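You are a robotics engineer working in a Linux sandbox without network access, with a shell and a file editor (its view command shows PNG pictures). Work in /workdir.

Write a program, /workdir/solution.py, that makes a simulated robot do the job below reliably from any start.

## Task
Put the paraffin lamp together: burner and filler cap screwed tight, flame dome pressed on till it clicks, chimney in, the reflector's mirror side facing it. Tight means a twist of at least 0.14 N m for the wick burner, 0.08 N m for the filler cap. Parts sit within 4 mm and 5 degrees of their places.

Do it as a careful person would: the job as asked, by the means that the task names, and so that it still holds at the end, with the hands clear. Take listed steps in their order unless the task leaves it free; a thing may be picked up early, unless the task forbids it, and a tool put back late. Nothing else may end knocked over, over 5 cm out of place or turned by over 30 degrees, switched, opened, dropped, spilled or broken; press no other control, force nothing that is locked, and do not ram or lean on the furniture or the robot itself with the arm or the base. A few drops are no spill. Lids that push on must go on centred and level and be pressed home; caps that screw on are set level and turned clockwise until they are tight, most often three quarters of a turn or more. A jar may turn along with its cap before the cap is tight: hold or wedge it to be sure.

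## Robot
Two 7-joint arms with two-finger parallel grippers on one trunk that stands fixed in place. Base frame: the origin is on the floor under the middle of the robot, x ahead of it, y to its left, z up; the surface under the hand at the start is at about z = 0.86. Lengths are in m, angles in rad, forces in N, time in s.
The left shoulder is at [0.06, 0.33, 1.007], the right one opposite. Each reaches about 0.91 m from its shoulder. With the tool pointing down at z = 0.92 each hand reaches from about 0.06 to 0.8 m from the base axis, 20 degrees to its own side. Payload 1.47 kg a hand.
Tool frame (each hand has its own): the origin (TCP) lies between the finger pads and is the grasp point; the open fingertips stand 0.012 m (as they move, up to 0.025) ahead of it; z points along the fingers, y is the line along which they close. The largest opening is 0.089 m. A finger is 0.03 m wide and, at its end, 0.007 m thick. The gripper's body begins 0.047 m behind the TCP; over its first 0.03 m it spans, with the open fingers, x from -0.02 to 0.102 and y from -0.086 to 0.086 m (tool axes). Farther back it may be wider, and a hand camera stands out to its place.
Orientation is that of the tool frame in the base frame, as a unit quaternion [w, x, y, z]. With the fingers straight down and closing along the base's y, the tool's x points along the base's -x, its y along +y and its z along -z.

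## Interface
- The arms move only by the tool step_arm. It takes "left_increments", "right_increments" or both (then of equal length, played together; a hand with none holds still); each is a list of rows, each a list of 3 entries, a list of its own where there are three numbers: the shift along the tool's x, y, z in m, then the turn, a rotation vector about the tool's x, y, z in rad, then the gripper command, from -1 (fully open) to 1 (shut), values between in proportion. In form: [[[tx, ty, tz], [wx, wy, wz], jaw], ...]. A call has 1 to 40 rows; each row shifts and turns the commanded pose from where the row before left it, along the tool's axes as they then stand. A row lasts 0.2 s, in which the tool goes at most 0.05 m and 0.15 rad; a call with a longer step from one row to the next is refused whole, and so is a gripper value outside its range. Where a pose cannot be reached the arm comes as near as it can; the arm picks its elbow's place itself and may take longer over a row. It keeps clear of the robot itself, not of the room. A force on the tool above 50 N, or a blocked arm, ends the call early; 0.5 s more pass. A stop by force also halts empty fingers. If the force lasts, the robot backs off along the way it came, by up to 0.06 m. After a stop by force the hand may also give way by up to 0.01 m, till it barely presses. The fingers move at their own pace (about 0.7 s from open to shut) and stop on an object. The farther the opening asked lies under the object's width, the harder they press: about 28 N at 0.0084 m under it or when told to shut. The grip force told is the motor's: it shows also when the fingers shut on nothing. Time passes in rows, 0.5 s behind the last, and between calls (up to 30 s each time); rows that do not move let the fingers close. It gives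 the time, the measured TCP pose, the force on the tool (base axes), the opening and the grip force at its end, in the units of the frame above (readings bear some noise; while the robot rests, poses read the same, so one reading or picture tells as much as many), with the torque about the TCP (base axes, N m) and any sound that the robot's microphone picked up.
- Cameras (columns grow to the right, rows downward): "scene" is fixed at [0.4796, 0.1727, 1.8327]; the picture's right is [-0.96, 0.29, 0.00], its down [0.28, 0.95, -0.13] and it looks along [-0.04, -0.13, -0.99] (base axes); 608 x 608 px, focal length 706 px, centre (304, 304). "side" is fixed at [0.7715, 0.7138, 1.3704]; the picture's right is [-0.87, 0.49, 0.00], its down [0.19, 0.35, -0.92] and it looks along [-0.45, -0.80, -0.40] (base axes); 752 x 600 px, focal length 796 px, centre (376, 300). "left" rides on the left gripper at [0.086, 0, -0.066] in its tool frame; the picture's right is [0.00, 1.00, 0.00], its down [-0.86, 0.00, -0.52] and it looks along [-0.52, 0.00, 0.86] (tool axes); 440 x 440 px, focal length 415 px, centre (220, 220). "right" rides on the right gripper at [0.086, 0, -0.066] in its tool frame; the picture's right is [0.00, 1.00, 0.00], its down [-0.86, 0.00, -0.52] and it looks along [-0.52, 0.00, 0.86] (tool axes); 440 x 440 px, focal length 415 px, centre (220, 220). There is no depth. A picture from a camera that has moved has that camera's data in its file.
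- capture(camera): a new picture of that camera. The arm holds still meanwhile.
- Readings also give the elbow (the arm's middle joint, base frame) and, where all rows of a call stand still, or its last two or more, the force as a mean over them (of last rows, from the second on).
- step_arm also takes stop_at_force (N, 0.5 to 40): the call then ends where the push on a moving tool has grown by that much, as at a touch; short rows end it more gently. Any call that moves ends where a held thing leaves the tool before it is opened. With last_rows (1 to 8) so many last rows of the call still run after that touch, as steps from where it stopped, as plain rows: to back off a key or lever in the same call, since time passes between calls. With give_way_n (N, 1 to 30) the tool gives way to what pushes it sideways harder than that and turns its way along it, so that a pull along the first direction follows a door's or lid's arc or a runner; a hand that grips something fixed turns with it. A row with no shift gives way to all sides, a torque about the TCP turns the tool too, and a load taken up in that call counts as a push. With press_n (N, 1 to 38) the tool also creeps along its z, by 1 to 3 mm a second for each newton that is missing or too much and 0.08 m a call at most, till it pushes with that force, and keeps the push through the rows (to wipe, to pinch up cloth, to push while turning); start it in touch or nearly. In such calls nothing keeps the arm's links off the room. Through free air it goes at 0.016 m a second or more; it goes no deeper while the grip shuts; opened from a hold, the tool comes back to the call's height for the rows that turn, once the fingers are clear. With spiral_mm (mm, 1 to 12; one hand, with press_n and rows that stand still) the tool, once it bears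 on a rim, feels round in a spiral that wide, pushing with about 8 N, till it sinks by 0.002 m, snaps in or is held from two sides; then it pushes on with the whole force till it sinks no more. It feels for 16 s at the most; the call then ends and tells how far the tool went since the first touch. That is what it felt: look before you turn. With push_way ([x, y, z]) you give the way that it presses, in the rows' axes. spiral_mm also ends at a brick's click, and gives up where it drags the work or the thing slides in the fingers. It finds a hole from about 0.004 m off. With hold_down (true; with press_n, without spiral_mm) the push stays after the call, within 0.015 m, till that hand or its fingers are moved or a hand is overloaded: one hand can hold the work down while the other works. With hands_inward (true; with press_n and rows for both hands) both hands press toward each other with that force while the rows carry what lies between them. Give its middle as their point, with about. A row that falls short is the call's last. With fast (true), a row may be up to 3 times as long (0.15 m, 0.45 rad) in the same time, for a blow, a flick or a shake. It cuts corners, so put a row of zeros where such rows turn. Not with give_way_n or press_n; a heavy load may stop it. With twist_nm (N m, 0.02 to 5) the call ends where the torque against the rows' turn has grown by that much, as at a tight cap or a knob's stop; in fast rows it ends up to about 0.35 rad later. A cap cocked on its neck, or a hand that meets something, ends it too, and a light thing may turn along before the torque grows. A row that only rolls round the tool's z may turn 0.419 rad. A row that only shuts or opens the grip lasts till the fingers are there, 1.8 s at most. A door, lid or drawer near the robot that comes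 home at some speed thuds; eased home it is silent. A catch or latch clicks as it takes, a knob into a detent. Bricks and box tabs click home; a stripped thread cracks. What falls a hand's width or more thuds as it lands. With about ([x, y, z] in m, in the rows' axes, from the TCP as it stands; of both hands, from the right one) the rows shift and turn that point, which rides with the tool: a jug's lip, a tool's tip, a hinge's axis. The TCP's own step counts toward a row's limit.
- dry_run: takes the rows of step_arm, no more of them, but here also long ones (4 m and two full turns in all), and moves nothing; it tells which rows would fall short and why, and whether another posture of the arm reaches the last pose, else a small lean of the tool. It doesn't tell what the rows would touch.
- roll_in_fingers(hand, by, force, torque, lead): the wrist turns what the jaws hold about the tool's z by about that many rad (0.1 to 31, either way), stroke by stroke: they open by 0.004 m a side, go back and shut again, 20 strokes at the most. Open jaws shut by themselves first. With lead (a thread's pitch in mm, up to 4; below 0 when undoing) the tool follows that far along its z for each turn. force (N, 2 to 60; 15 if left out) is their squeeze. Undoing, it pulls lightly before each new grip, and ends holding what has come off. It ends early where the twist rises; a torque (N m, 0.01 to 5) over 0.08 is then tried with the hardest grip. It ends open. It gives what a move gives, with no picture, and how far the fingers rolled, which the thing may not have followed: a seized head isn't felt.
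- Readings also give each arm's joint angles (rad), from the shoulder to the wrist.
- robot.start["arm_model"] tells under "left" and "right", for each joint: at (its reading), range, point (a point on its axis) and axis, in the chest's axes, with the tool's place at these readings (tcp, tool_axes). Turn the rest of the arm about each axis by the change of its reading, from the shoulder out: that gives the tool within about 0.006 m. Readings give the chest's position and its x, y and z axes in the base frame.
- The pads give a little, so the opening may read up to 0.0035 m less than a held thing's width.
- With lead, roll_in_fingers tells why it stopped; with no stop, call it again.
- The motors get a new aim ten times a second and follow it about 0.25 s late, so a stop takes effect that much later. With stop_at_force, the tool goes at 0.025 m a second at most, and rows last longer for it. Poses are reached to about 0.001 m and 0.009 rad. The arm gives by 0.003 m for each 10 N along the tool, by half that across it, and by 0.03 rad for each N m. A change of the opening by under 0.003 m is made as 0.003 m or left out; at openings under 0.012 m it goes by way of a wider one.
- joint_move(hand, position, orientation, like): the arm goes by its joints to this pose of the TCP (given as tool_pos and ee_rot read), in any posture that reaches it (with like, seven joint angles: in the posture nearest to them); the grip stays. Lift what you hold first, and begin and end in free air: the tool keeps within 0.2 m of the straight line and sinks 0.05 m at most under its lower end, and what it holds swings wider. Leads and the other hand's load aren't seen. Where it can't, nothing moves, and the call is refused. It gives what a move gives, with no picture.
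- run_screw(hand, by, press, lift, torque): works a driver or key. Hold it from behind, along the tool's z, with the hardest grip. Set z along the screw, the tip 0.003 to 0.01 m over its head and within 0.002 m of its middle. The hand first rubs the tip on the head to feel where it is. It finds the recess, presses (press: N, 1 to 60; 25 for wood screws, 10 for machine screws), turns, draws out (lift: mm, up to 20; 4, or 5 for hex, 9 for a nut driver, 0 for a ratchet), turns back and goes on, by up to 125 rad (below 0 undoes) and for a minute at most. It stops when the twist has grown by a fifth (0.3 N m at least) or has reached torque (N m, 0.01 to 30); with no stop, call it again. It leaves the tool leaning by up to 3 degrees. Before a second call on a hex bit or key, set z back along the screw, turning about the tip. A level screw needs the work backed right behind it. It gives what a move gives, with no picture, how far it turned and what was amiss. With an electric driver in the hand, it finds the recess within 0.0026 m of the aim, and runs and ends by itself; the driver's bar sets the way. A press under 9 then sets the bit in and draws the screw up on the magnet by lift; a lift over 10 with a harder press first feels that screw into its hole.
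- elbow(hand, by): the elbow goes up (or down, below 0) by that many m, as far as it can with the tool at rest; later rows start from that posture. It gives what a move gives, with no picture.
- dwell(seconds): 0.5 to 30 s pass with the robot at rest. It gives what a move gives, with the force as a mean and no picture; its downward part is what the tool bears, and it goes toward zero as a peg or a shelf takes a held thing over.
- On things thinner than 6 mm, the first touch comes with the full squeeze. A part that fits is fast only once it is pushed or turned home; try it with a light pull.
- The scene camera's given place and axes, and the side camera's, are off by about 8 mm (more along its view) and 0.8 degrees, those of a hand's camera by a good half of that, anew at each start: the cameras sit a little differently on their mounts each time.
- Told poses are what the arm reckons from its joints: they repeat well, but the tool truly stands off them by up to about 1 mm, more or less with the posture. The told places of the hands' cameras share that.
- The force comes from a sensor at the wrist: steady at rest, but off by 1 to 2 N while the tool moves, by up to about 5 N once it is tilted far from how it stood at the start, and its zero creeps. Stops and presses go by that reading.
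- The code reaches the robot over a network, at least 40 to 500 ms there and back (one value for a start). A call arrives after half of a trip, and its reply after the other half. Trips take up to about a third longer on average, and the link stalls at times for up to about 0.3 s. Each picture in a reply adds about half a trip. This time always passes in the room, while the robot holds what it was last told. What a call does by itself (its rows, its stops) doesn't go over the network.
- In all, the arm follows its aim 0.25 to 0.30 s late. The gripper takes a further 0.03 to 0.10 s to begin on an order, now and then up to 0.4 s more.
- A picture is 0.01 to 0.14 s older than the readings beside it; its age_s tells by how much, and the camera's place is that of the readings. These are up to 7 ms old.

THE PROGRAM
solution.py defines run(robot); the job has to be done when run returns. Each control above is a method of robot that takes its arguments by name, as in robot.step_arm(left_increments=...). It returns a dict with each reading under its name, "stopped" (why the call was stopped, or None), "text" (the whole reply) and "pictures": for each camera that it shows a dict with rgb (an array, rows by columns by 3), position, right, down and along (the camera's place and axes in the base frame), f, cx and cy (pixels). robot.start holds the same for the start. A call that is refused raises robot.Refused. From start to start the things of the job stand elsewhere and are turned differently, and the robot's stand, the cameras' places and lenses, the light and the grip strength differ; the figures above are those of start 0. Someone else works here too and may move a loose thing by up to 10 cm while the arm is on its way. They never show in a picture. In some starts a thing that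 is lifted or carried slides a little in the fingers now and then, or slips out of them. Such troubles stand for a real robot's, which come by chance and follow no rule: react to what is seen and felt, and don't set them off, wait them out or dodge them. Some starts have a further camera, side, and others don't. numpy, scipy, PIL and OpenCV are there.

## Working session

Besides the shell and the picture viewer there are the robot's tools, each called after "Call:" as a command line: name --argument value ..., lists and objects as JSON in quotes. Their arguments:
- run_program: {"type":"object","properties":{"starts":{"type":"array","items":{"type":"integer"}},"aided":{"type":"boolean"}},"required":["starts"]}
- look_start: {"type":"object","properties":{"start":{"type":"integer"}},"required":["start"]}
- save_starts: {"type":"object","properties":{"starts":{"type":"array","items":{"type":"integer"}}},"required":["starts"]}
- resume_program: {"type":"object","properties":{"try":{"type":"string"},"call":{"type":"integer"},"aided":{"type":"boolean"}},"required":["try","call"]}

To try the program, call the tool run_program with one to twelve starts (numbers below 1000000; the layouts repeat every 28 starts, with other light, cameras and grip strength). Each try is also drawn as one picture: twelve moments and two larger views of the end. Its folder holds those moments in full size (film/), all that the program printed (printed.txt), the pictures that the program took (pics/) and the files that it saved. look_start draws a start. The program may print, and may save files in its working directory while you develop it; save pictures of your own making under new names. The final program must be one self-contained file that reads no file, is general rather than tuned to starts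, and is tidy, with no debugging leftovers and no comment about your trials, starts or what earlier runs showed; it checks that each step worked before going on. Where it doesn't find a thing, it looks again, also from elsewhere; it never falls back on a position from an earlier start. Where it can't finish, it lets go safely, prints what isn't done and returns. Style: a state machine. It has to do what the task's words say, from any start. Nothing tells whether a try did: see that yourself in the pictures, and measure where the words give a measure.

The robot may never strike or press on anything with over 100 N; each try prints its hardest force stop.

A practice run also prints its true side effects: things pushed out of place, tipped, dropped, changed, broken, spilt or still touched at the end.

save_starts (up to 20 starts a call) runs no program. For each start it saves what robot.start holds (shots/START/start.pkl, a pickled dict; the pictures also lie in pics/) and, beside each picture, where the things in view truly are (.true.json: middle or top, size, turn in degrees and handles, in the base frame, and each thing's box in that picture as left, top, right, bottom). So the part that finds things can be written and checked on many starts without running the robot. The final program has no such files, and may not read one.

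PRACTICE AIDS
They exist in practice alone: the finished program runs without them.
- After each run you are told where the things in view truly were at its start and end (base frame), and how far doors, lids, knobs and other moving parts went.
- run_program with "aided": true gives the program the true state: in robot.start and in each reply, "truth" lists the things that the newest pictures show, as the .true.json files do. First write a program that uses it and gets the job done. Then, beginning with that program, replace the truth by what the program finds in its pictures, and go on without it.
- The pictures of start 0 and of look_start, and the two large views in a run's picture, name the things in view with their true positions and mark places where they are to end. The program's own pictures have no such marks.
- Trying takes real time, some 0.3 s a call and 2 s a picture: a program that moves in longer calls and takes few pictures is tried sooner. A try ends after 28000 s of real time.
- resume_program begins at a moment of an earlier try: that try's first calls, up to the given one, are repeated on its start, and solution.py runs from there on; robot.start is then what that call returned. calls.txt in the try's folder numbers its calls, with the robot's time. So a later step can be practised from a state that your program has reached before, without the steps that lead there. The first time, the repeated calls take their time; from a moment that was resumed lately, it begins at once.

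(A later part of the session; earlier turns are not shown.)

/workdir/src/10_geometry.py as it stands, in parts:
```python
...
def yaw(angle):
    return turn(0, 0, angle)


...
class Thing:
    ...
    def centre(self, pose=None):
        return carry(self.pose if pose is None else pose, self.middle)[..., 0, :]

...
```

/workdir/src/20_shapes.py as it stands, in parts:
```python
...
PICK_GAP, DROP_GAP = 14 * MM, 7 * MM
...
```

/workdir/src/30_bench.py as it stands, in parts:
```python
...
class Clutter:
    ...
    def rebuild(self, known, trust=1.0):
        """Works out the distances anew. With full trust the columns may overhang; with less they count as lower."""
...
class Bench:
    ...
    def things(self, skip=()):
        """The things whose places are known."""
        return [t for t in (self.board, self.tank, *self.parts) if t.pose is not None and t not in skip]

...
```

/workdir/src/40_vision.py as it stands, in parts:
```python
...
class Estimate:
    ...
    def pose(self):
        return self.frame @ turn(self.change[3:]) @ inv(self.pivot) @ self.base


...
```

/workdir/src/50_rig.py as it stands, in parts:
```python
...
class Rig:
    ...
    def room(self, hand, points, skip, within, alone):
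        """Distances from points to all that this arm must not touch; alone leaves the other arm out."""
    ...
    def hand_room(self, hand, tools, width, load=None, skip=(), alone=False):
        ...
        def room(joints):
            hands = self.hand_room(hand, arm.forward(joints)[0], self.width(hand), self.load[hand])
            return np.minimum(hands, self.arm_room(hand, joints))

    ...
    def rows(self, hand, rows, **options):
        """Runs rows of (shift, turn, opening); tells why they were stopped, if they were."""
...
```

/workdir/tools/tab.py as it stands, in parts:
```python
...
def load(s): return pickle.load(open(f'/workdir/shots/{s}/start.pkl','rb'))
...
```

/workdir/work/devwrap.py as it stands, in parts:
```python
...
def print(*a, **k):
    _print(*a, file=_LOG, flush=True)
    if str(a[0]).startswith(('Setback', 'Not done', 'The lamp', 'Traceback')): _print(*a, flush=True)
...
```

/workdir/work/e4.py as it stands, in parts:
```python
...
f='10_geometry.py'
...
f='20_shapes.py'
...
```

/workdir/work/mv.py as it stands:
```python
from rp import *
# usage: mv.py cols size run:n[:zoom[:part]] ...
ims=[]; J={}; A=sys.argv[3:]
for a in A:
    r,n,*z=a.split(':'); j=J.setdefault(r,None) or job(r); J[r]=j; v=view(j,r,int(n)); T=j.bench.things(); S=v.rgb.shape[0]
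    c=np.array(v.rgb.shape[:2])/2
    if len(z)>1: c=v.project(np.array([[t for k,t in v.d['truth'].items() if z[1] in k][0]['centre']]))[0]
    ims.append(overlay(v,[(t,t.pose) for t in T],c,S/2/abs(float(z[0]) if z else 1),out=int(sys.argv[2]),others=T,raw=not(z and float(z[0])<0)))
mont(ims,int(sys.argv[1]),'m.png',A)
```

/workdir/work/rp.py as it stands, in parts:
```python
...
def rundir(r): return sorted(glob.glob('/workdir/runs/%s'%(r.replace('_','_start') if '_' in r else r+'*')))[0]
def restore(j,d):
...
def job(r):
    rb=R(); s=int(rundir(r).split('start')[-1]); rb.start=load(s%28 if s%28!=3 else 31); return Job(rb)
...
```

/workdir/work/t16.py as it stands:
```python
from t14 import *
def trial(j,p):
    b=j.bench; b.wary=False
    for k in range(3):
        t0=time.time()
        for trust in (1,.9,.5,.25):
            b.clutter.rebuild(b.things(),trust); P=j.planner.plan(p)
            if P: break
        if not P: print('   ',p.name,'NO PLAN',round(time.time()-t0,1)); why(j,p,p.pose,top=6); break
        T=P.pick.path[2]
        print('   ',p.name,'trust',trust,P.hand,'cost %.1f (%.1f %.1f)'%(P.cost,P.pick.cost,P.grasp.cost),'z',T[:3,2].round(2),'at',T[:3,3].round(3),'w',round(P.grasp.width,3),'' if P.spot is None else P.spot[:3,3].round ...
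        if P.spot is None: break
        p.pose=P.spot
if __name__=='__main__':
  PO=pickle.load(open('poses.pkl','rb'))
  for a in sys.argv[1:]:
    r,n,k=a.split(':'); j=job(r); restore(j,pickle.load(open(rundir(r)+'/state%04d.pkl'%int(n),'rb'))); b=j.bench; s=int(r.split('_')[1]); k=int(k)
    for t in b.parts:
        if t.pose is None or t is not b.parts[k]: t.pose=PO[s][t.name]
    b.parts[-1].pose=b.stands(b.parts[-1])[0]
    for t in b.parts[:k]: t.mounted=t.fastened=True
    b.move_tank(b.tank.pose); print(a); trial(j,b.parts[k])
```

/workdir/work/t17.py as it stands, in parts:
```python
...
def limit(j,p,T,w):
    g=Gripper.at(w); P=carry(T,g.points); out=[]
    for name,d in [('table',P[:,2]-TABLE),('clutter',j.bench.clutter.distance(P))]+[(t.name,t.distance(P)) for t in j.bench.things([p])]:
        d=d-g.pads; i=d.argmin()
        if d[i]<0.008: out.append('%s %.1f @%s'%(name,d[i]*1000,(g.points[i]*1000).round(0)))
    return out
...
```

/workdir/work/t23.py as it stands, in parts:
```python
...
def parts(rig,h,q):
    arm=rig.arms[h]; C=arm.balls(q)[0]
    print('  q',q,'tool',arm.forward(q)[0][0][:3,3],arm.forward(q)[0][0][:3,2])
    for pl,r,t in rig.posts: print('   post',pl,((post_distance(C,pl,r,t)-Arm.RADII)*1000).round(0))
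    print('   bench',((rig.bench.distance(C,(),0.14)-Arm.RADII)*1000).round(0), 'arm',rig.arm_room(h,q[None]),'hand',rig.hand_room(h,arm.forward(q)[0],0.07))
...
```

Call:
run_program --starts '[100,101,102,103,104,105,106,107]' --aided true

```text
start 100: the program ran to its end; ended at 788 s after 417 calls; force stops 0; side effects: none; picture: runs/020_start100/film.png
truly, at the start (base frame, m): lamp chimney middle [0.512, 0.123, 0.954], turned -38.0 degrees; lamp reflector middle [0.695, 0.13, 0.95], turned -90.0 degrees; filler cap middle [0.545, -0.293, 0.869], turned -12.0 degrees; wick burner middle [0.73, -0.201, 0.898], turned -145.0 degrees; flame dome middle [0.483, 0.007, 0.875], turned -75.0 degrees; lamp tank middle [0.597, -0.025, 0.913], turned -90.0 degrees
truly, at the end (base frame, m): lamp chimney middle [0.512, 0.124, 0.954], turned -37.0 degrees; lamp reflector middle [0.653, -0.025, 1.004], turned -90.0 degrees; filler cap middle [0.598, -0.083, 0.936], turned 0.0 degrees; wick burner middle [0.799, -0.193, 0.885], turned -49.0 degrees; flame dome middle [0.483, 0.007, 0.875], turned -75.0 degrees
truly, parts that move: nut cracker lever turns from -75 (shut) to 4 (open) degrees: -75 at the start, -75 to -75 on the way, -75 at the end; pressing cup slides from 0 (shut) to 82 (open) mm: -0 at the start, -0 to -0 on the way, -0 at the end; filter tap turns from 0 (shut) to 90 (open) degrees: 0 at the start, 0 to 0 on the way, 0 at the end
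Setback: the wick burner slipped out.
Setback: no hand can get at the wick burner.
Setback: no hand can get at the wick burner.
Setback: no hand can get at the wick burner.
Setback: no hand can get at the wick burner.
Setback: no hand can get at the wick burner.
Setback: no hand can get at the wick burner.
Setback: no hand can get at the wick burner.
Setback: no hand can get at the wick burner.
Setback: the filler cap slipped out.
Setback: the reflector slipped out.
Not done: wick burner, flame dome, chimney.

start 101: the program ran to its end; ended at 1288 s after 657 calls; force stops 0; side effects: none; picture: runs/020_start101/film.png
truly, at the start (base frame, m): lamp chimney middle [0.565, 0.277, 0.954], turned -177.0 degrees; lamp reflector middle [0.645, 0.28, 0.95], turned -90.0 degrees; filler cap middle [0.671, 0.142, 0.881], turned 76.0 degrees; wick burner middle [0.542, -0.09, 0.898], turned 68.0 degrees; flame dome middle [0.709, 0.059, 0.881], turned -170.0 degrees; lamp tank middle [0.547, 0.125, 0.913], turned -90.0 degrees; lamp board middle [0.572, 0.125, 0.88], turned -90.0 degrees
truly, at the end (base frame, m): lamp chimney middle [0.549, 0.126, 1.04], turned 140.0 degrees; lamp reflector middle [0.604, 0.124, 1.004], turned -91.0 degrees; filler cap middle [0.548, 0.067, 0.936], turned -70.0 degrees; wick burner middle [0.551, 0.125, 0.954], turned 90.0 degrees; flame dome middle [0.549, 0.125, 0.973], turned -117.0 degrees
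truly, parts that move: nut cracker lever turns from -75 (shut) to 4 (open) degrees: -75 at the start, -75 to -75 on the way, -75 at the end; pressing cup slides from 0 (shut) to 82 (open) mm: -0 at the start, -0 to -0 on the way, -0 at the end; soda maker head turns from 0 (shut) to 80 (open) degrees: 80 at the start, 80 to 80 on the way, 80 at the end
Setback: the wick burner slipped out.
Setback: the filler cap slipped out.
Setback: the hand met something on its way to the filler cap.
Setback: the hand met something on its way to the filler cap.
Setback: the hand met something on its way to the filler cap.
Setback: the left hand did not get through: None.
Setback: the flame dome slipped out.
Setback: the chimney slipped out.
Setback: the reflector slipped out.
The lamp is together.

start 102: the program ran to its end; ended at 1596 s after 814 calls; force stops 0; side effects: lamp reflector was dropped, not set down; lamp chimney was dropped, not set down; picture: runs/020_start102/film.png
truly, at the start (base frame, m): lamp chimney middle [0.829, 0.314, 0.889], turned -81.0 degrees; lamp reflector middle [0.645, 0.23, 0.95], turned -90.0 degrees; filler cap middle [0.438, -0.091, 0.874], turned 0.0 degrees; wick burner middle [0.622, -0.184, 0.889], turned 176.0 degrees; flame dome middle [0.446, -0.15, 0.881], turned 66.0 degrees; lamp tank middle [0.547, 0.075, 0.913], turned -90.0 degrees; coffee caddy middle [0.615, 0.62, 0.903], turned -90.0 degrees; lamp board middle [0.572, 0.075, 0.88], turned -90.0 degrees
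truly, at the end (base frame, m): lamp chimney middle [0.548, 0.073, 1.04], turned 83.0 degrees; lamp reflector middle [0.836, 0.31, 0.874], turned 98.0 degrees; filler cap middle [0.548, 0.015, 0.936], turned 85.0 degrees; wick burner middle [0.55, 0.075, 0.954], turned 146.0 degrees; flame dome middle [0.548, 0.073, 0.973], turned -169.0 degrees
truly, parts that move: nut cracker lever turns from -75 (shut) to 4 (open) degrees: -75 at the start, -75 to -75 on the way, -75 at the end; filter tap turns from 0 (shut) to 90 (open) degrees: 0 at the start, 0 to 0 on the way, 0 at the end; pressing cup slides from 0 (shut) to 82 (open) mm: -0 at the start, -0 to -0 on the way, -0 at the end; soda maker head turns from 0 (shut) to 80 (open) degrees: 80 at the start, 80 to 80 on the way, 80 at the end; citrus press lever turns from 0 (shut) to 100 (open) degrees: -0 at the start, -0 to -0 on the way, -0 at the end; grind screw turns from 0 (shut) to 60 (open) degrees: 0 at the start, 0 to 0 on the way, 0 at the end
Setback: the wick burner slipped out.
Setback: the filler cap slipped out.
Setback: the flame dome slipped out.
Setback: the chimney slipped out.
Setback: the hand met something on its way to the chimney.
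Setback: no clear way for the left arm.
Setback: no clear way for the left arm.
Setback: the reflector slipped out.
Setback: the hand met something on its way to the reflector.
Setback: no hand can get at the reflector.
Setback: no hand can get at the reflector.
Setback: no hand can get at the reflector.
Setback: no hand can get at the reflector.
Setback: no hand can get at the reflector.
Setback: no hand can get at the reflector.
Setback: no hand can get at the reflector.
Not done: reflector.

start 103: the program ran to its end; ended at 5155 s after 2535 calls; force stops 0; side effects: lamp chimney broken; picture: runs/020_start103/film.png
truly, at the start (base frame, m): lamp chimney middle [0.531, 0.169, 0.954], turned 6.0 degrees; lamp reflector middle [0.645, 0.13, 0.95], turned -90.0 degrees; filler cap middle [0.592, -0.258, 0.875], turned -104.0 degrees; wick burner middle [0.717, -0.139, 0.892], turned 6.0 degrees; flame dome middle [0.684, -0.205, 0.887], turned -78.0 degrees; coffee caddy middle [0.615, 0.52, 0.903], turned -90.0 degrees; lamp tank middle [0.547, -0.025, 0.913], turned -90.0 degrees; lamp board middle [0.572, -0.025, 0.88], turned -90.0 degrees
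truly, at the end (base frame, m): lamp chimney middle [11.999, -45.879, -59.934], turned -121.0 degrees; lamp reflector middle [0.603, -0.026, 1.004], turned -91.0 degrees; filler cap middle [0.547, -0.083, 0.936], turned -58.0 degrees; wick burner middle [0.546, -0.027, 0.954], turned -44.0 degrees; flame dome middle [0.6, -0.214, 0.889], turned 105.0 degrees
truly, parts that move: nut cracker lever turns from -75 (shut) to 4 (open) degrees: -75 at the start, -75 to -75 on the way, -75 at the end; pressing cup slides from 0 (shut) to 82 (open) mm: -0 at the start, -0 to -0 on the way, -0 at the end; citrus press lever turns from 0 (shut) to 100 (open) degrees: -0 at the start, -0 to -0 on the way, -0 at the end; filter tap turns from 0 (shut) to 90 (open) degrees: 0 at the start, 0 to 0 on the way, 0 at the end; grind screw turns from 0 (shut) to 60 (open) degrees: 0 at the start, 0 to 0 on the way, 0 at the end; soda maker head turns from 0 (shut) to 80 (open) degrees: 80 at the start, 80 to 80 on the way, 80 at the end; left table drawer slides from 0 (shut) to 312 (open) mm: 0 at the start, 0 to 0 on the way, 0 at the end; middle table drawer slides from 0 (shut) to 312 (open) mm: 0 at the start, 0 to 0 on the way, 0 at the end
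Setback: the wick burner slipped out.
Setback: the wick burner has been moved.
Setback: the filler cap slipped out.
Setback: the flame dome slipped out.
Setback: the flame dome has been moved.
Setback: no hand can get at the flame dome.
Setback: no hand can get at the flame dome.
Setback: no hand can get at the flame dome.
Setback: no hand can get at the flame dome.
Setback: no hand can get at the flame dome.
Setback: no hand can get at the flame dome.
Setback: no hand can get at the flame dome.
Setback: the chimney slipped out.
Setback: the chimney is not to be found.
Setback: the chimney is not to be found.
Setback: the chimney is not to be found.
Setback: the chimney is not to be found.
Setback: the chimney is not to be found.
Setback: the chimney is not to be found.
Setback: the chimney is not to be found.
Setback: the chimney is not to be found.
Setback: the reflector slipped out.
Not done: flame dome, chimney.

start 104: the program ran to its end; ended at 3236 s after 1748 calls; force stops 0; side effects: lamp filler on the floor; picture: runs/020_start104/film.png
truly, at the start (base frame, m): lamp chimney middle [0.618, 0.204, 0.954], turned 105.0 degrees; lamp reflector middle [0.695, 0.23, 0.95], turned -90.0 degrees; filler cap middle [0.489, -0.05, 0.875], turned -103.0 degrees; wick burner middle [0.624, -0.168, 0.886], turned -97.0 degrees; flame dome middle [0.697, -0.108, 0.887], turned -113.0 degrees; lamp tank middle [0.597, 0.075, 0.913], turned -90.0 degrees; lamp board middle [0.622, 0.075, 0.88], turned -90.0 degrees
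truly, at the end (base frame, m): lamp chimney middle [0.597, 0.074, 1.04], turned 157.0 degrees; lamp reflector middle [0.653, 0.075, 1.004], turned -90.0 degrees; filler cap middle [-0.614, -0.044, 0.014], turned -15.0 degrees; wick burner middle [0.598, 0.077, 0.954], turned 175.0 degrees; flame dome middle [0.674, -0.162, 0.877], turned 74.0 degrees
truly, parts that move: nut cracker lever turns from -75 (shut) to 4 (open) degrees: -75 at the start, -75 to -75 on the way, -75 at the end; pressing cup slides from 0 (shut) to 82 (open) mm: -0 at the start, -0 to -0 on the way, -0 at the end; filter tap turns from 0 (shut) to 90 (open) degrees: 0 at the start, 0 to 0 on the way, 0 at the end; grind screw turns from 0 (shut) to 60 (open) degrees: 0 at the start, 0 to 0 on the way, 0 at the end
Setback: the wick burner has been moved.
Setback: the wick burner slipped out.
Setback: the filler cap slipped out.
Setback: the filler cap is not to be found.
Setback: the filler cap is not to be found.
Setback: the filler cap is not to be found.
Setback: the filler cap is not to be found.
Setback: the filler cap is not to be found.
Setback: the filler cap is not to be found.
Setback: the filler cap is not to be found.
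Setback: the filler cap is not to be found.
Setback: the flame dome slipped out.
Setback: no hand can get at the flame dome.
Setback: no hand can get at the flame dome.
Setback: no hand can get at the flame dome.
Setback: no hand can get at the flame dome.
Setback: no hand can get at the flame dome.
Setback: no hand can get at the flame dome.
Setback: no hand can get at the flame dome.
Setback: no hand can get at the flame dome.
Setback: the chimney slipped out.
Setback: the reflector slipped out.
Not done: filler cap, flame dome.

start 105: the program ran to its end; ended at 5812 s after 2827 calls; force stops 0; side effects: lamp dome on the floor; picture: runs/020_start105/film.png
truly, at the start (base frame, m): lamp chimney middle [0.627, 0.344, 0.887], turned -175.0 degrees; lamp reflector middle [0.695, 0.13, 0.95], turned -90.0 degrees; filler cap middle [0.524, -0.269, 0.869], turned -128.0 degrees; wick burner middle [0.723, -0.279, 0.886], turned -16.0 degrees; flame dome middle [0.571, -0.305, 0.875], turned 116.0 degrees; lamp tank middle [0.597, -0.025, 0.913], turned -90.0 degrees; lamp board middle [0.622, -0.025, 0.88], turned -90.0 degrees
truly, at the end (base frame, m): lamp chimney middle [0.598, -0.025, 1.04], turned -165.0 degrees; lamp reflector middle [0.806, 0.128, 0.867], turned 19.0 degrees; filler cap middle [0.594, -0.129, 0.886], turned -84.0 degrees; wick burner middle [0.596, -0.027, 0.954], turned -29.0 degrees; flame dome middle [-6.539, 13.887, 0.017], turned -59.0 degrees
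truly, parts that move: nut cracker lever turns from -75 (shut) to 4 (open) degrees: -75 at the start, -75 to -75 on the way, -75 at the end; pressing cup slides from 0 (shut) to 82 (open) mm: -0 at the start, -0 to -0 on the way, -0 at the end; filter tap turns from 0 (shut) to 90 (open) degrees: 0 at the start, 0 to 0 on the way, 0 at the end; left table drawer slides from 0 (shut) to 312 (open) mm: 0 at the start, 0 to 0 on the way, 0 at the end; middle table drawer slides from 0 (shut) to 312 (open) mm: 0 at the start, 0 to 0 on the way, 0 at the end; right table drawer slides from 0 (shut) to 312 (open) mm: 0 at the start, 0 to 0 on the way, 0 at the end
Setback: the wick burner slipped out.
Setback: the filler cap slipped out.
Setback: no hand can get at the filler cap.
Setback: no hand can get at the filler cap.
Setback: no hand can get at the filler cap.
Setback: no hand can get at the filler cap.
Setback: no hand can get at the filler cap.
Setback: no hand can get at the filler cap.
Setback: no hand can get at the filler cap.
Setback: no hand can get at the filler cap.
Setback: the flame dome slipped out.
Setback: the flame dome is not to be found.
Setback: the flame dome is not to be found.
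Setback: the flame dome is not to be found.
Setback: the flame dome is not to be found.
Setback: the flame dome is not to be found.
Setback: the flame dome is not to be found.
Setback: the flame dome is not to be found.
Setback: the flame dome is not to be found.
Setback: the chimney slipped out.
Setback: the chimney slipped out.
Setback: the chimney has been moved.
Setback: the reflector slipped out.
Setback: no hand can get at the reflector.
Setback: no hand can get at the reflector.
Setback: no hand can get at the reflector.
Setback: no hand can get at the reflector.
Setback: no hand can get at the reflector.
Setback: no hand can get at the reflector.
Setback: no hand can get at the reflector.
Setback: no hand can get at the reflector.
Not done: filler cap, flame dome, reflector.

start 106: the program ran to its end; ended at 1360 s after 600 calls; force stops 0; side effects: none; picture: runs/020_start106/film.png
truly, at the start (base frame, m): lamp chimney middle [0.513, 0.318, 0.887], turned -4.0 degrees; lamp reflector middle [0.695, 0.13, 0.95], turned -90.0 degrees; filler cap middle [0.578, 0.084, 0.881], turned 167.0 degrees; wick burner middle [0.515, -0.213, 0.898], turned 40.0 degrees; flame dome middle [0.605, -0.23, 0.887], turned 70.0 degrees; lamp tank middle [0.597, -0.025, 0.913], turned -90.0 degrees; lamp board middle [0.622, -0.025, 0.88], turned -90.0 degrees
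truly, at the end (base frame, m): lamp chimney middle [0.599, -0.024, 1.04], turned -165.0 degrees; lamp reflector middle [0.653, -0.026, 1.004], turned -91.0 degrees; filler cap middle [0.597, -0.083, 0.936], turned 166.0 degrees; wick burner middle [0.6, -0.027, 0.954], turned 40.0 degrees; flame dome middle [0.598, -0.025, 0.973], turned -53.0 degrees
truly, parts that move: nut cracker lever turns from -75 (shut) to 4 (open) degrees: -75 at the start, -75 to -75 on the way, -75 at the end; filter tap turns from 0 (shut) to 90 (open) degrees: 0 at the start, 0 to 0 on the way, 0 at the end; pressing cup slides from 0 (shut) to 82 (open) mm: -0 at the start, -0 to -0 on the way, -0 at the end; left table drawer slides from 0 (shut) to 312 (open) mm: 0 at the start, 0 to 0 on the way, 0 at the end
Setback: the wick burner slipped out.
Setback: the filler cap slipped out.
Setback: the flame dome slipped out.
Setback: the chimney slipped out.
Setback: the reflector slipped out.
Setback: the reflector does not sit right.
The lamp is together.

start 107: the program ran to its end; ended at 2054 s after 1056 calls; force stops 0; side effects: juice glass was pushed out of place; picture: runs/020_start107/film.png
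truly, at the start (base frame, m): lamp chimney middle [0.5, 0.234, 0.954], turned 81.0 degrees; lamp reflector middle [0.645, 0.18, 0.95], turned -90.0 degrees; filler cap middle [0.587, 0.156, 0.881], turned -8.0 degrees; wick burner middle [0.646, -0.129, 0.898], turned 52.0 degrees; flame dome middle [0.69, 0.065, 0.887], turned 94.0 degrees; lamp tank middle [0.547, 0.025, 0.913], turned -90.0 degrees; lamp board middle [0.572, 0.025, 0.88], turned -90.0 degrees; wiping cloth middle [0.543, -0.433, 0.863], its own corners [[0.465, -0.349, 0.866], [0.46, -0.506, 0.863], [0.617, -0.514, 0.865], [0.622, -0.356, 0.863]], 100% lying open
truly, at the end (base frame, m): lamp chimney middle [0.548, 0.025, 1.04], turned 41.0 degrees; lamp reflector middle [0.753, 0.163, 0.867], turned 49.0 degrees; filler cap middle [0.547, -0.034, 0.936], turned -141.0 degrees; wick burner middle [0.55, 0.023, 0.954], turned 53.0 degrees; flame dome middle [0.548, 0.024, 0.973], turned 153.0 degrees
truly, parts that move: nut cracker lever turns from -75 (shut) to 4 (open) degrees: -75 at the start, -75 to -75 on the way, -75 at the end; filter tap turns from 0 (shut) to 90 (open) degrees: 0 at the start, 0 to 0 on the way, 0 at the end; pressing cup slides from 0 (shut) to 82 (open) mm: -0 at the start, -0 to -0 on the way, -0 at the end; middle table drawer slides from 0 (shut) to 312 (open) mm: 0 at the start, 0 to 0 on the way, 0 at the end; soda maker head turns from 0 (shut) to 80 (open) degrees: 80 at the start, 80 to 80 on the way, 80 at the end
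Setback: the wick burner slipped out.
Setback: no clear way for the right arm.
Setback: no clear way for the right arm.
Setback: no clear way for the right arm.
Setback: no clear way for the right arm.
Setback: no clear way for the right arm.
Setback: no clear way for the right arm.
Setback: the filler cap slipped out.
Setback: the flame dome slipped out.
Setback: the fingers missed the flame dome.
Setback: the chimney is not to be made out in the fingers.
Setback: the chimney is not to be made out in the fingers.
Setback: the chimney is not to be made out in the fingers.
Setback: the chimney slipped out.
Setback: the reflector slipped out.
Setback: no hand can get at the reflector.
Setback: no hand can get at the reflector.
Setback: no hand can get at the reflector.
Setback: no hand can get at the reflector.
Setback: no hand can get at the reflector.
Setback: no hand can get at the reflector.
Setback: no hand can get at the reflector.
Setback: no hand can get at the reflector.
Not done: reflector.
```

```bash
cd /workdir/work; export OMP_NUM_THREADS=1; for r in 100 102 103 104 105 107; do echo == $r; grep -B9 "no hand can" ../runs/020_start$r/log.txt | grep "CHOOSE" | awk '{print $3,$4,$5}' | tr '\n' ' '; echo; done; for r in 100 102 103 104 105 107; do grep "shows.*True\|no hand" ../runs/020_start$r/log.txt | uniq | grep -B1 "no hand" | grep shows | cut -c1-180; done
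```

```text
== 100

== 102

== 103

== 104

== 105

== 107

 218.1   shows wick burner True [(113, 0.7), (116, 0.74)] at [ 0.7959 -0.1933  0.8845] tilt 157.7 | err [-3.1 -0.3 -0.5] tt 158
1206.9   shows reflector True [(600, 0.59), (607, 0.78), (611, 0.72)] at [0.8359 0.3106 0.8751] tilt 99.5 | err [-0.1  0.6  1.1] tt 99
1466.5   shows flame dome True [(726, 0.48), (729, 0.41)] at [0.6533 0.1341 0.8878] tilt 92.0 | err [ 53.3 348.1  -1.2] tt 90
2727.6   shows flame dome True [(1451, 0.38), (1455, 0.55), (1458, 0.62)] at [ 0.6734 -0.163   0.8762] tilt 89.5 | err [-0.6 -1.  -0.8] tt 90
 425.0   shows filler cap True [(231, 0.6), (235, 0.64)] at [ 0.5937 -0.1283  0.8844] tilt 89.5 | err [-0.3  0.7 -1.6] tt 90
5591.6   shows reflector True [(2682, 0.74), (2686, 0.74)] at [0.8045 0.1269 0.8673] tilt 89.8 | err [-1.5 -1.1  0.3] tt 90
1821.7   shows reflector True [(925, 0.55), (928, 0.5), (932, 0.61)] at [0.7087 0.1683 0.8702] tilt 94.0 | err [-44.3   5.3   3.2] tt 90
```

```bash
cd /workdir/work; export OMP_NUM_THREADS=1; python mv.py 4 440 020_100:116 020_102:611 020_103:726:-1 020_103:729:-1 020_104:1458 020_105:235 020_105:2686 020_107:925:-1 020_107:928:-1 020_107:932:-1 020_103:726 020_103:729 && echo ok; grep -v "RECOVER\|SURVEY\|clearing None" ../runs/020_start103/log.txt | awk '/TEST/{c++} c==3' | cut -c1-175 | head -40
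```

```text
ok
 771.4   TEST: letting go at [ 0.6635 -0.1878  0.9682]
Setback: the flame dome slipped out.
 790.8   rejected flame dome #423 at [ 0.5931 -0.1862  0.8891] tilt 151.2 | err [-6.9 27.8  0.1] tt 90
 803.0   rejected flame dome #430 at [ 0.7073 -0.2127  0.876 ] tilt 73.2 | err [107.3   1.3 -13. ] tt 90
 813.9   shows flame dome False [(433, -0.01), (437, 0.52)] at [ 0.6786 -0.2099  0.8882] tilt 84.7 | err [78.6  4.1 -0.8] tt 90
 820.2   shows flame dome False [(433, 0.59), (437, 0.13), (441, 0.14)] at [ 0.6695 -0.2155  0.8744] tilt 135.9 | err [ 69.5  -1.5 -14.6] tt 90
 833.1   shows flame dome False [(433, 0.62), (437, 0.1), (441, 0.15), (445, 0.13)] at [ 0.6707 -0.2127  0.8729] tilt 135.8 | err [ 70.7   1.3 -16.1] tt 90
 833.1   rejected flame dome #445 at [ 0.6713 -0.1968  0.889 ] tilt 157.0 | err [71.3 17.2 -0. ] tt 90
 853.2   rejected flame dome #452 at [ 0.4614 -0.0134  0.9434] tilt 85.5 | err [-138.6  200.6   54.4] tt 90
 865.6   shows flame dome False [(455, 0.53), (459, 0.05)] at [ 0.8679 -0.2004  0.8779] tilt 89.7 | err [267.9  13.6 -11.1] tt 90
 878.1   shows flame dome False [(455, 0.01), (459, 0.07), (465, 0.5)] at [ 0.8817 -0.1756  0.88  ] tilt 90.2 | err [281.7  38.4  -9. ] tt 90
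 886.8   rejected flame dome #468 at [ 0.8654 -0.1803  0.8761] tilt 90.7 | err [265.4  33.7 -12.9] tt 90
 903.3   shows flame dome False [(472, 0.39), (476, 0.07)] at [ 0.7958 -0.2211  0.8768] tilt 89.1 | err [195.8  -7.1 -12.2] tt 90
 907.0   shows flame dome False [(472, 0.52), (476, 0.02), (479, 0.04)] at [ 0.8178 -0.2332  0.877 ] tilt 90.0 | err [217.8 -19.2 -12. ] tt 90
 914.1   rejected flame dome #482 at [ 0.7999 -0.2212  0.8766] tilt 85.7 | err [199.9  -7.2 -12.4] tt 90
 935.3   shows flame dome True [(489, 0.53), (493, 0.54)] at [ 0.1911 -0.303   0.8775] tilt 70.1 | err [-408.9  -89.   -11.5] tt 90
 935.3 CHOOSE flame dome #493 (1331 s real)
 935.3   plan ('left', 6.6, 'tool tilt 20', 'lean 90', 0.033, array([ 0.4 , -0.22,  0.88]))
 935.3 PICK flame dome #493 (1335 s real)
 943.2   confirm #497 None at [ 0.1911 -0.303   0.8775] tilt 70.1 | err [-408.9  -89.   -11.5] tt 90
Setback: the flame dome has been moved.
 966.0   shows flame dome False [(507, 0.45), (511, 0.28)] at [ 0.5984 -0.2097  0.8883] tilt 91.2 | err [-1.6  4.3 -0.7] tt 90
 970.6   shows flame dome False [(507, 0.2), (511, 0.17), (514, 0.41)] at [ 0.5965 -0.2068  0.8896] tilt 118.0 | err [-3.5  7.2  0.6] tt 90
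 977.8   rejected flame dome #517 at [ 0.5968 -0.1863  0.889 ] tilt 154.0 | err [-3.2 27.7  0. ] tt 90
 988.8   rejected flame dome #521 at [ 0.7073 -0.2123  0.8761] tilt 73.2 | err [107.3   1.7 -12.9] tt 90
1003.7   shows flame dome False [(525, 0.49), (529, 0.0)] at [ 0.679  -0.1764  0.8864] tilt 83.1 | err [79.  37.6 -2.6] tt 90
1010.1   shows flame dome False [(525, 0.49), (529, 0.01), (533, 0.51)] at [ 0.6794 -0.1696  0.8886] tilt 82.9 | err [79.4 44.4 -0.4] tt 90
1025.6   shows flame dome False [(525, 0.49), (529, 0.0), (533, 0.5), (539, -0.01)] at [ 0.6792 -0.1766  0.8866] tilt 83.0 | err [79.2 37.4 -2.4] tt 90
1025.6   rejected flame dome #539 at [ 0.6752 -0.1884  0.8772] tilt 156.1 | err [ 75.2  25.6 -11.8] tt 90
1053.0   shows flame dome False [(544, 0.2), (548, 0.52)] at [0.4704 0.0052 0.9413] tilt 92.1 | err [-129.6  219.2   52.3] tt 90
1058.9   shows flame dome False [(544, 0.37), (548, 0.58), (551, 0.0)] at [ 0.4677 -0.0116  0.8657] tilt 90.8 | err [-132.3  202.4  -23.3] tt 90
1073.5   shows flame dome False [(544, 0.24), (548, 0.61), (551, 0.0), (555, 0.08)] at [ 0.4679 -0.0119  0.8769] tilt 92.0 | err [-132.1  202.1  -12.1] tt 90
1073.5   rejected flame dome #555 at [ 0.4614 -0.0141  0.9433] tilt 85.5 | err [-138.6  199.9   54.3] tt 90
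1098.3   shows flame dome False [(559, 0.45), (563, 0.1)] at [ 0.8685 -0.2042  0.8754] tilt 94.6 | err [268.5   9.8 -13.6] tt 90
1103.2   shows flame dome False [(559, 0.42), (563, 0.18), (566, 0.09)] at [ 0.8577 -0.179   0.873 ] tilt 95.6 | err [257.7  35.  -16. ] tt 90
1113.2   rejected flame dome #570 at [ 0.869  -0.1808  0.877 ] tilt 92.3 | err [269.   33.2 -12. ] tt 90
1139.1   shows flame dome False [(574, 0.48), (583, 0.01)] at [1.0141 0.0374 0.8776] tilt 90.4 | err [414.1 251.4 -11.4] tt 90
1149.3   shows flame dome False [(574, 0.48), (583, 0.01), (589, 0.06)] at [1.0165 0.037  0.8752] tilt 90.4 | err [416.5 251.  -13.8] tt 90
1156.4   rejected flame dome #593 at [0.9999 0.0235 0.8773] tilt 99.3 | err [399.9 237.5 -11.7] tt 90
1178.4   shows flame dome False [(599, 0.09), (603, 0.48)] at [0.4368 0.0808 0.8818] tilt 94.6 | err [-163.2  294.8   -7.2] tt 90
```

View /workdir/work/m.png

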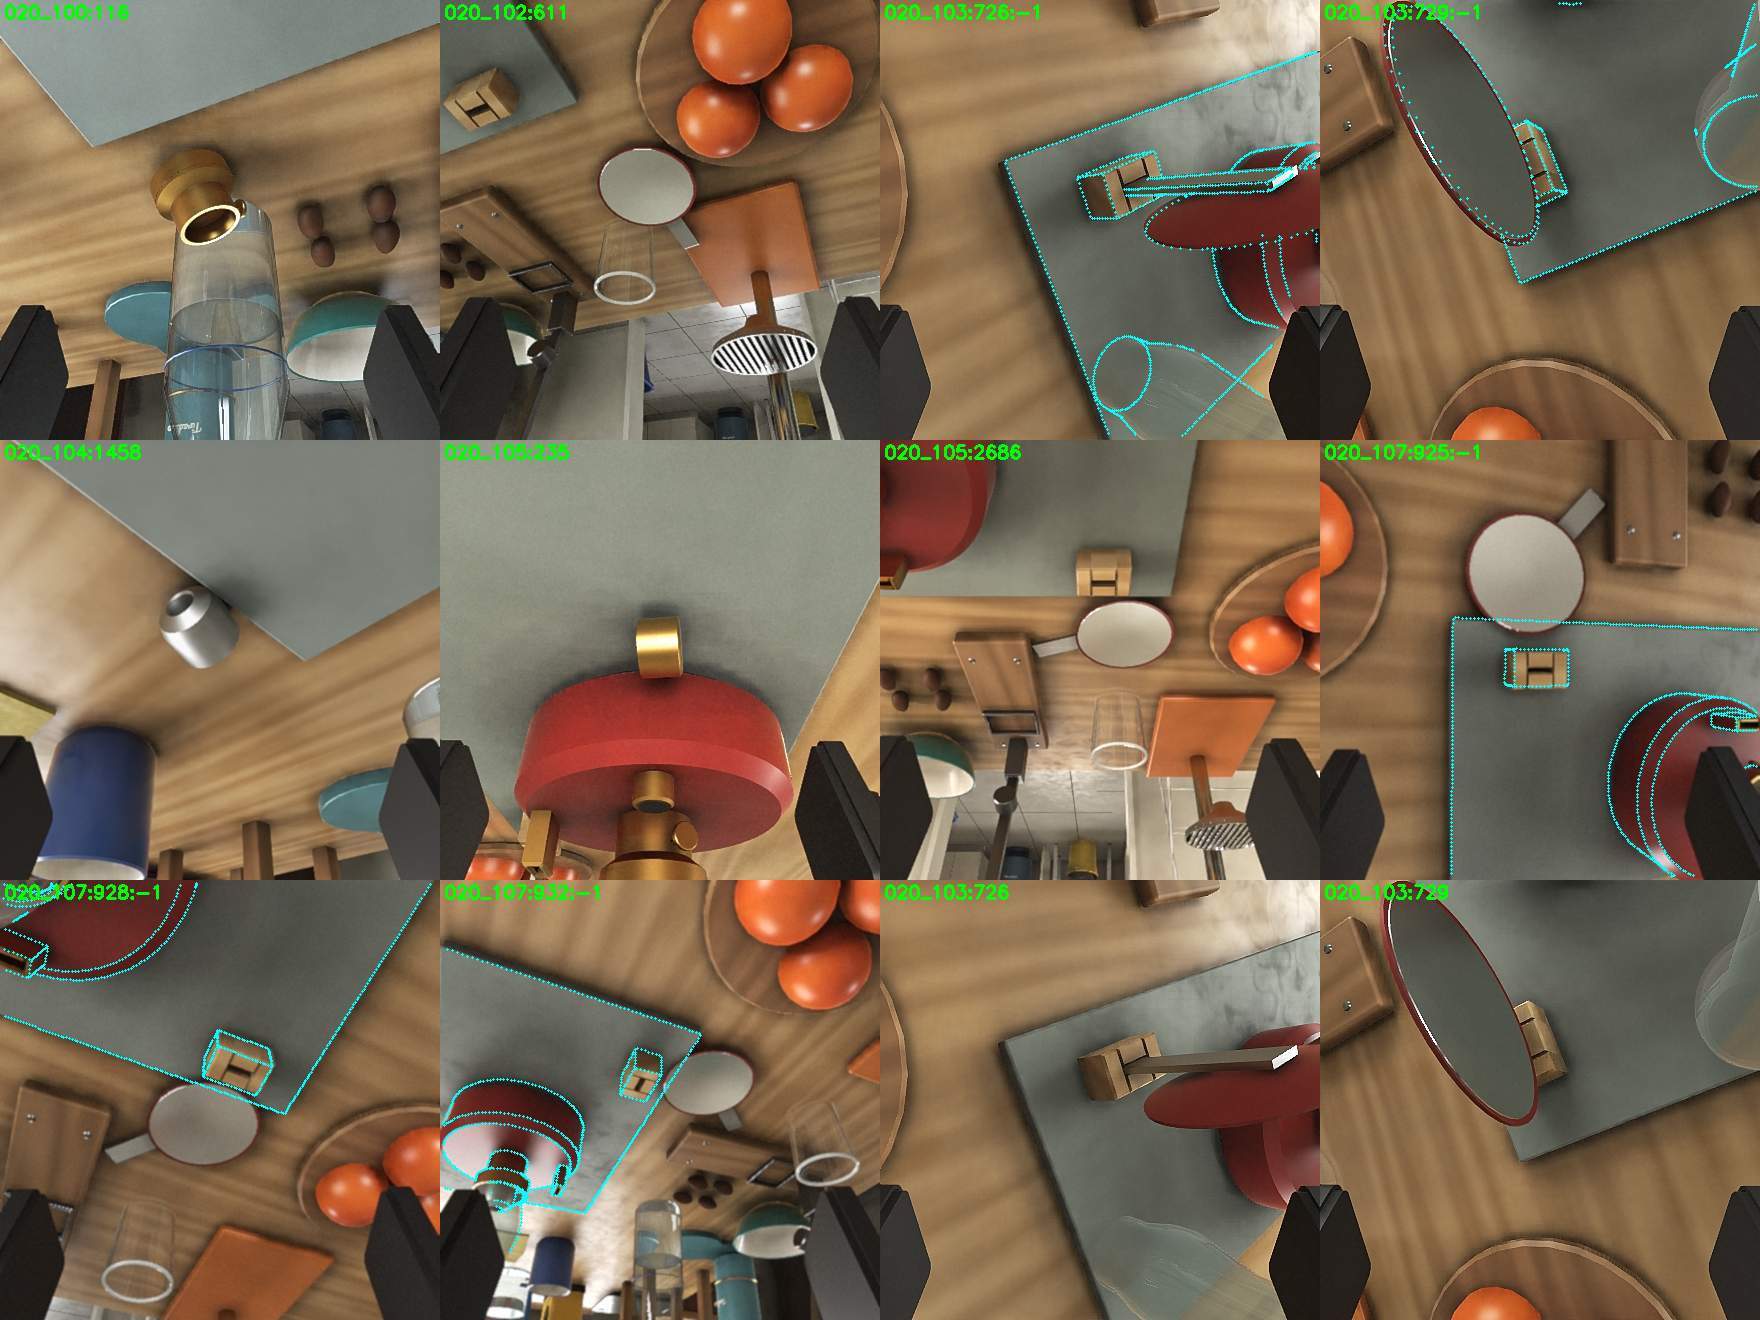

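```bash
cd /workdir/work; export OMP_NUM_THREADS=1; ls ../runs/020_start103/views | awk '$1>"0410" && $1<"0424"' | tr '\n' ' '; grep "flame dome" ../runs/020_start103/log.txt | head -5 | cut -c1-170; cat > t25.py <<'E'
from t17 import *
for a in sys.argv[1:]:
    r,n,k=a.split(':'); j=job(r); F=[f for f in sorted(glob.glob(rundir(r)+'/state*.pkl')) if int(f[-8:-4])>int(n)]; restore(j,pickle.load(open(F[0],'rb'))); b=j.bench; b.wary=False; p=b.parts[int(k)]; print(a,F[0][-8:],p.centre().round(3))
    b.clutter.rebuild(b.things(),0.4); why(j,p,p.pose,top=3); rows=[]
    for n,g in enumerate(p.grasps):
        tools=p.pose@np.array([yaw(s) for s in p.spins])@g.pose; room=j.rig.hand_room('left',tools,g.width+PICK_GAP,skip=[p],alone=True); i=room.argmax(); rows.append((-room[i],n,i,tools[i],g))
    for _,n,i,T,g in sorted(rows,key=lambda r:r[0])[:4]: print('   ',n,T[:3,2].round(2),limit(j,p,T,g.width+PICK_GAP))
E
python t25.py 020_100:120:0 020_105:2690:4 020_102:660:4 | cut -c1-200; python mv.py 4 440 020_103:423 020_103:507 020_103:511 020_103:514 020_103:517 020_103:489 020_103:493 020_103:419:3:dome
```

```text
0419.pkl 0423.pkl  148.9   shows flame dome True [(74, 0.63), (77, 0.57)] at [ 0.6837 -0.2055  0.8866] tilt 0.4 | err [-0.3 -0.5 -0.4] tt 0
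 754.1 CHOOSE flame dome #398 (1096 s real)
 754.1 PICK flame dome #398 (1098 s real)
 770.4 CARRY flame dome #408 (1115 s real)
Setback: the flame dome slipped out.
020_100:120:0 0131.pkl [ 0.796 -0.193  0.885]
64
right 41 lean -150 w 58 z [ 0.27 -0.22 -0.94] y [ 0.14 -0.95  0.27] room [28.  8.  2.  8. 16.] [1, 1, 1, 1, 1] [100. 109.  94. 109. 105.]
right 35 lean -105 w 58 z [ 0.8   0.22 -0.56] y [ 0.38 -0.9   0.19] room [23. 12.  1.  8. 16.] [1, 1, 1, 1, 1] [84. 87. 63. 78. 87.]
right 3 lean 135 w 58 z [ 0.51 -0.16 -0.84] y [-0.14  0.95 -0.27] room [41. 20.  1.  8. 20.] [1, 1, 1, 1, 1] [101.  90.  98.  98.  94.]
    1 [ 0.27 -0.22 -0.94] ['table 1.7 @[16. 43. 18.]']
    41 [ 0.27 -0.22 -0.94] ['table 1.7 @[-16. -43.  18.]']
    35 [ 0.8   0.22 -0.56] ['table 1.3 @[-16. -43.  18.]']
    3 [ 0.51 -0.16 -0.84] ['table 0.5 @[16. 43. 18.]']
020_105:2690:4 2704.pkl [0.805 0.127 0.867]
80
left 227 lean -90 w 20 z [-0.01 -0.   -1.  ] y [-0.94 -0.33  0.01] room [45. 33.  3. 26. 45.] [0, 0, 0, 0, 0] [-1000 -1000 -1000 -1000 -1000]
right 227 lean -90 w 20 z [-0.01 -0.   -1.  ] y [-0.94 -0.33  0.01] room [45. 33.  3. 26. 45.] [0, 0, 0, 0, 0] [-1000 -1000 -1000 -1000 -1000]
left 238 lean -90 w 20 z [-0.01 -0.   -1.  ] y [ 0.94  0.33 -0.01] room [45. 33.  3. 26. 45.] [0, 0, 0, 0, 0] [-1000 -1000 -1000 -1000 -1000]
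    227 [-0.01 -0.   -1.  ] ['table 3.2 @[ 15. -24.  24.]']
    238 [-0.01 -0.   -1.  ] ['table 3.2 @[-16.  24.  24.]']
    176 [-0.01 -0.   -1.  ] ['table 3.1 @[ 15. -24.  24.]']
    188 [-0.01 -0.   -1.  ] ['table 3.1 @[-16.  24.  24.]']
020_102:660:4 0668.pkl [0.836 0.311 0.875]
138
left 87 lean -61 w 20 z [ 0.61  0.08 -0.79] y [ 0.13 -0.99  0.  ] room [47. 32.  5. 18. 30.] [1, 1, 1, 1, 1] [ 99. 105.  85.  88.  92.]
left 99 lean -61 w 20 z [ 0.61  0.08 -0.79] y [-0.13  0.99 -0.  ] room [47. 32.  5. 18. 30.] [1, 1, 1, 1, 1] [ 99. 105.  82.  83.  82.]
left 136 lean -61 w 20 z [ 0.61  0.08 -0.79] y [ 0.13 -0.99  0.  ] room [46. 36. 13. 25. 39.] [1, 1, 1, 1, 1] [104. 114.  89.  96. 102.]
    176 [ 0.16  0.02 -0.99] []
    188 [ 0.16  0.02 -0.99] []
    177 [ 0.16  0.02 -0.99] []
    189 [ 0.16  0.02 -0.99] []
```

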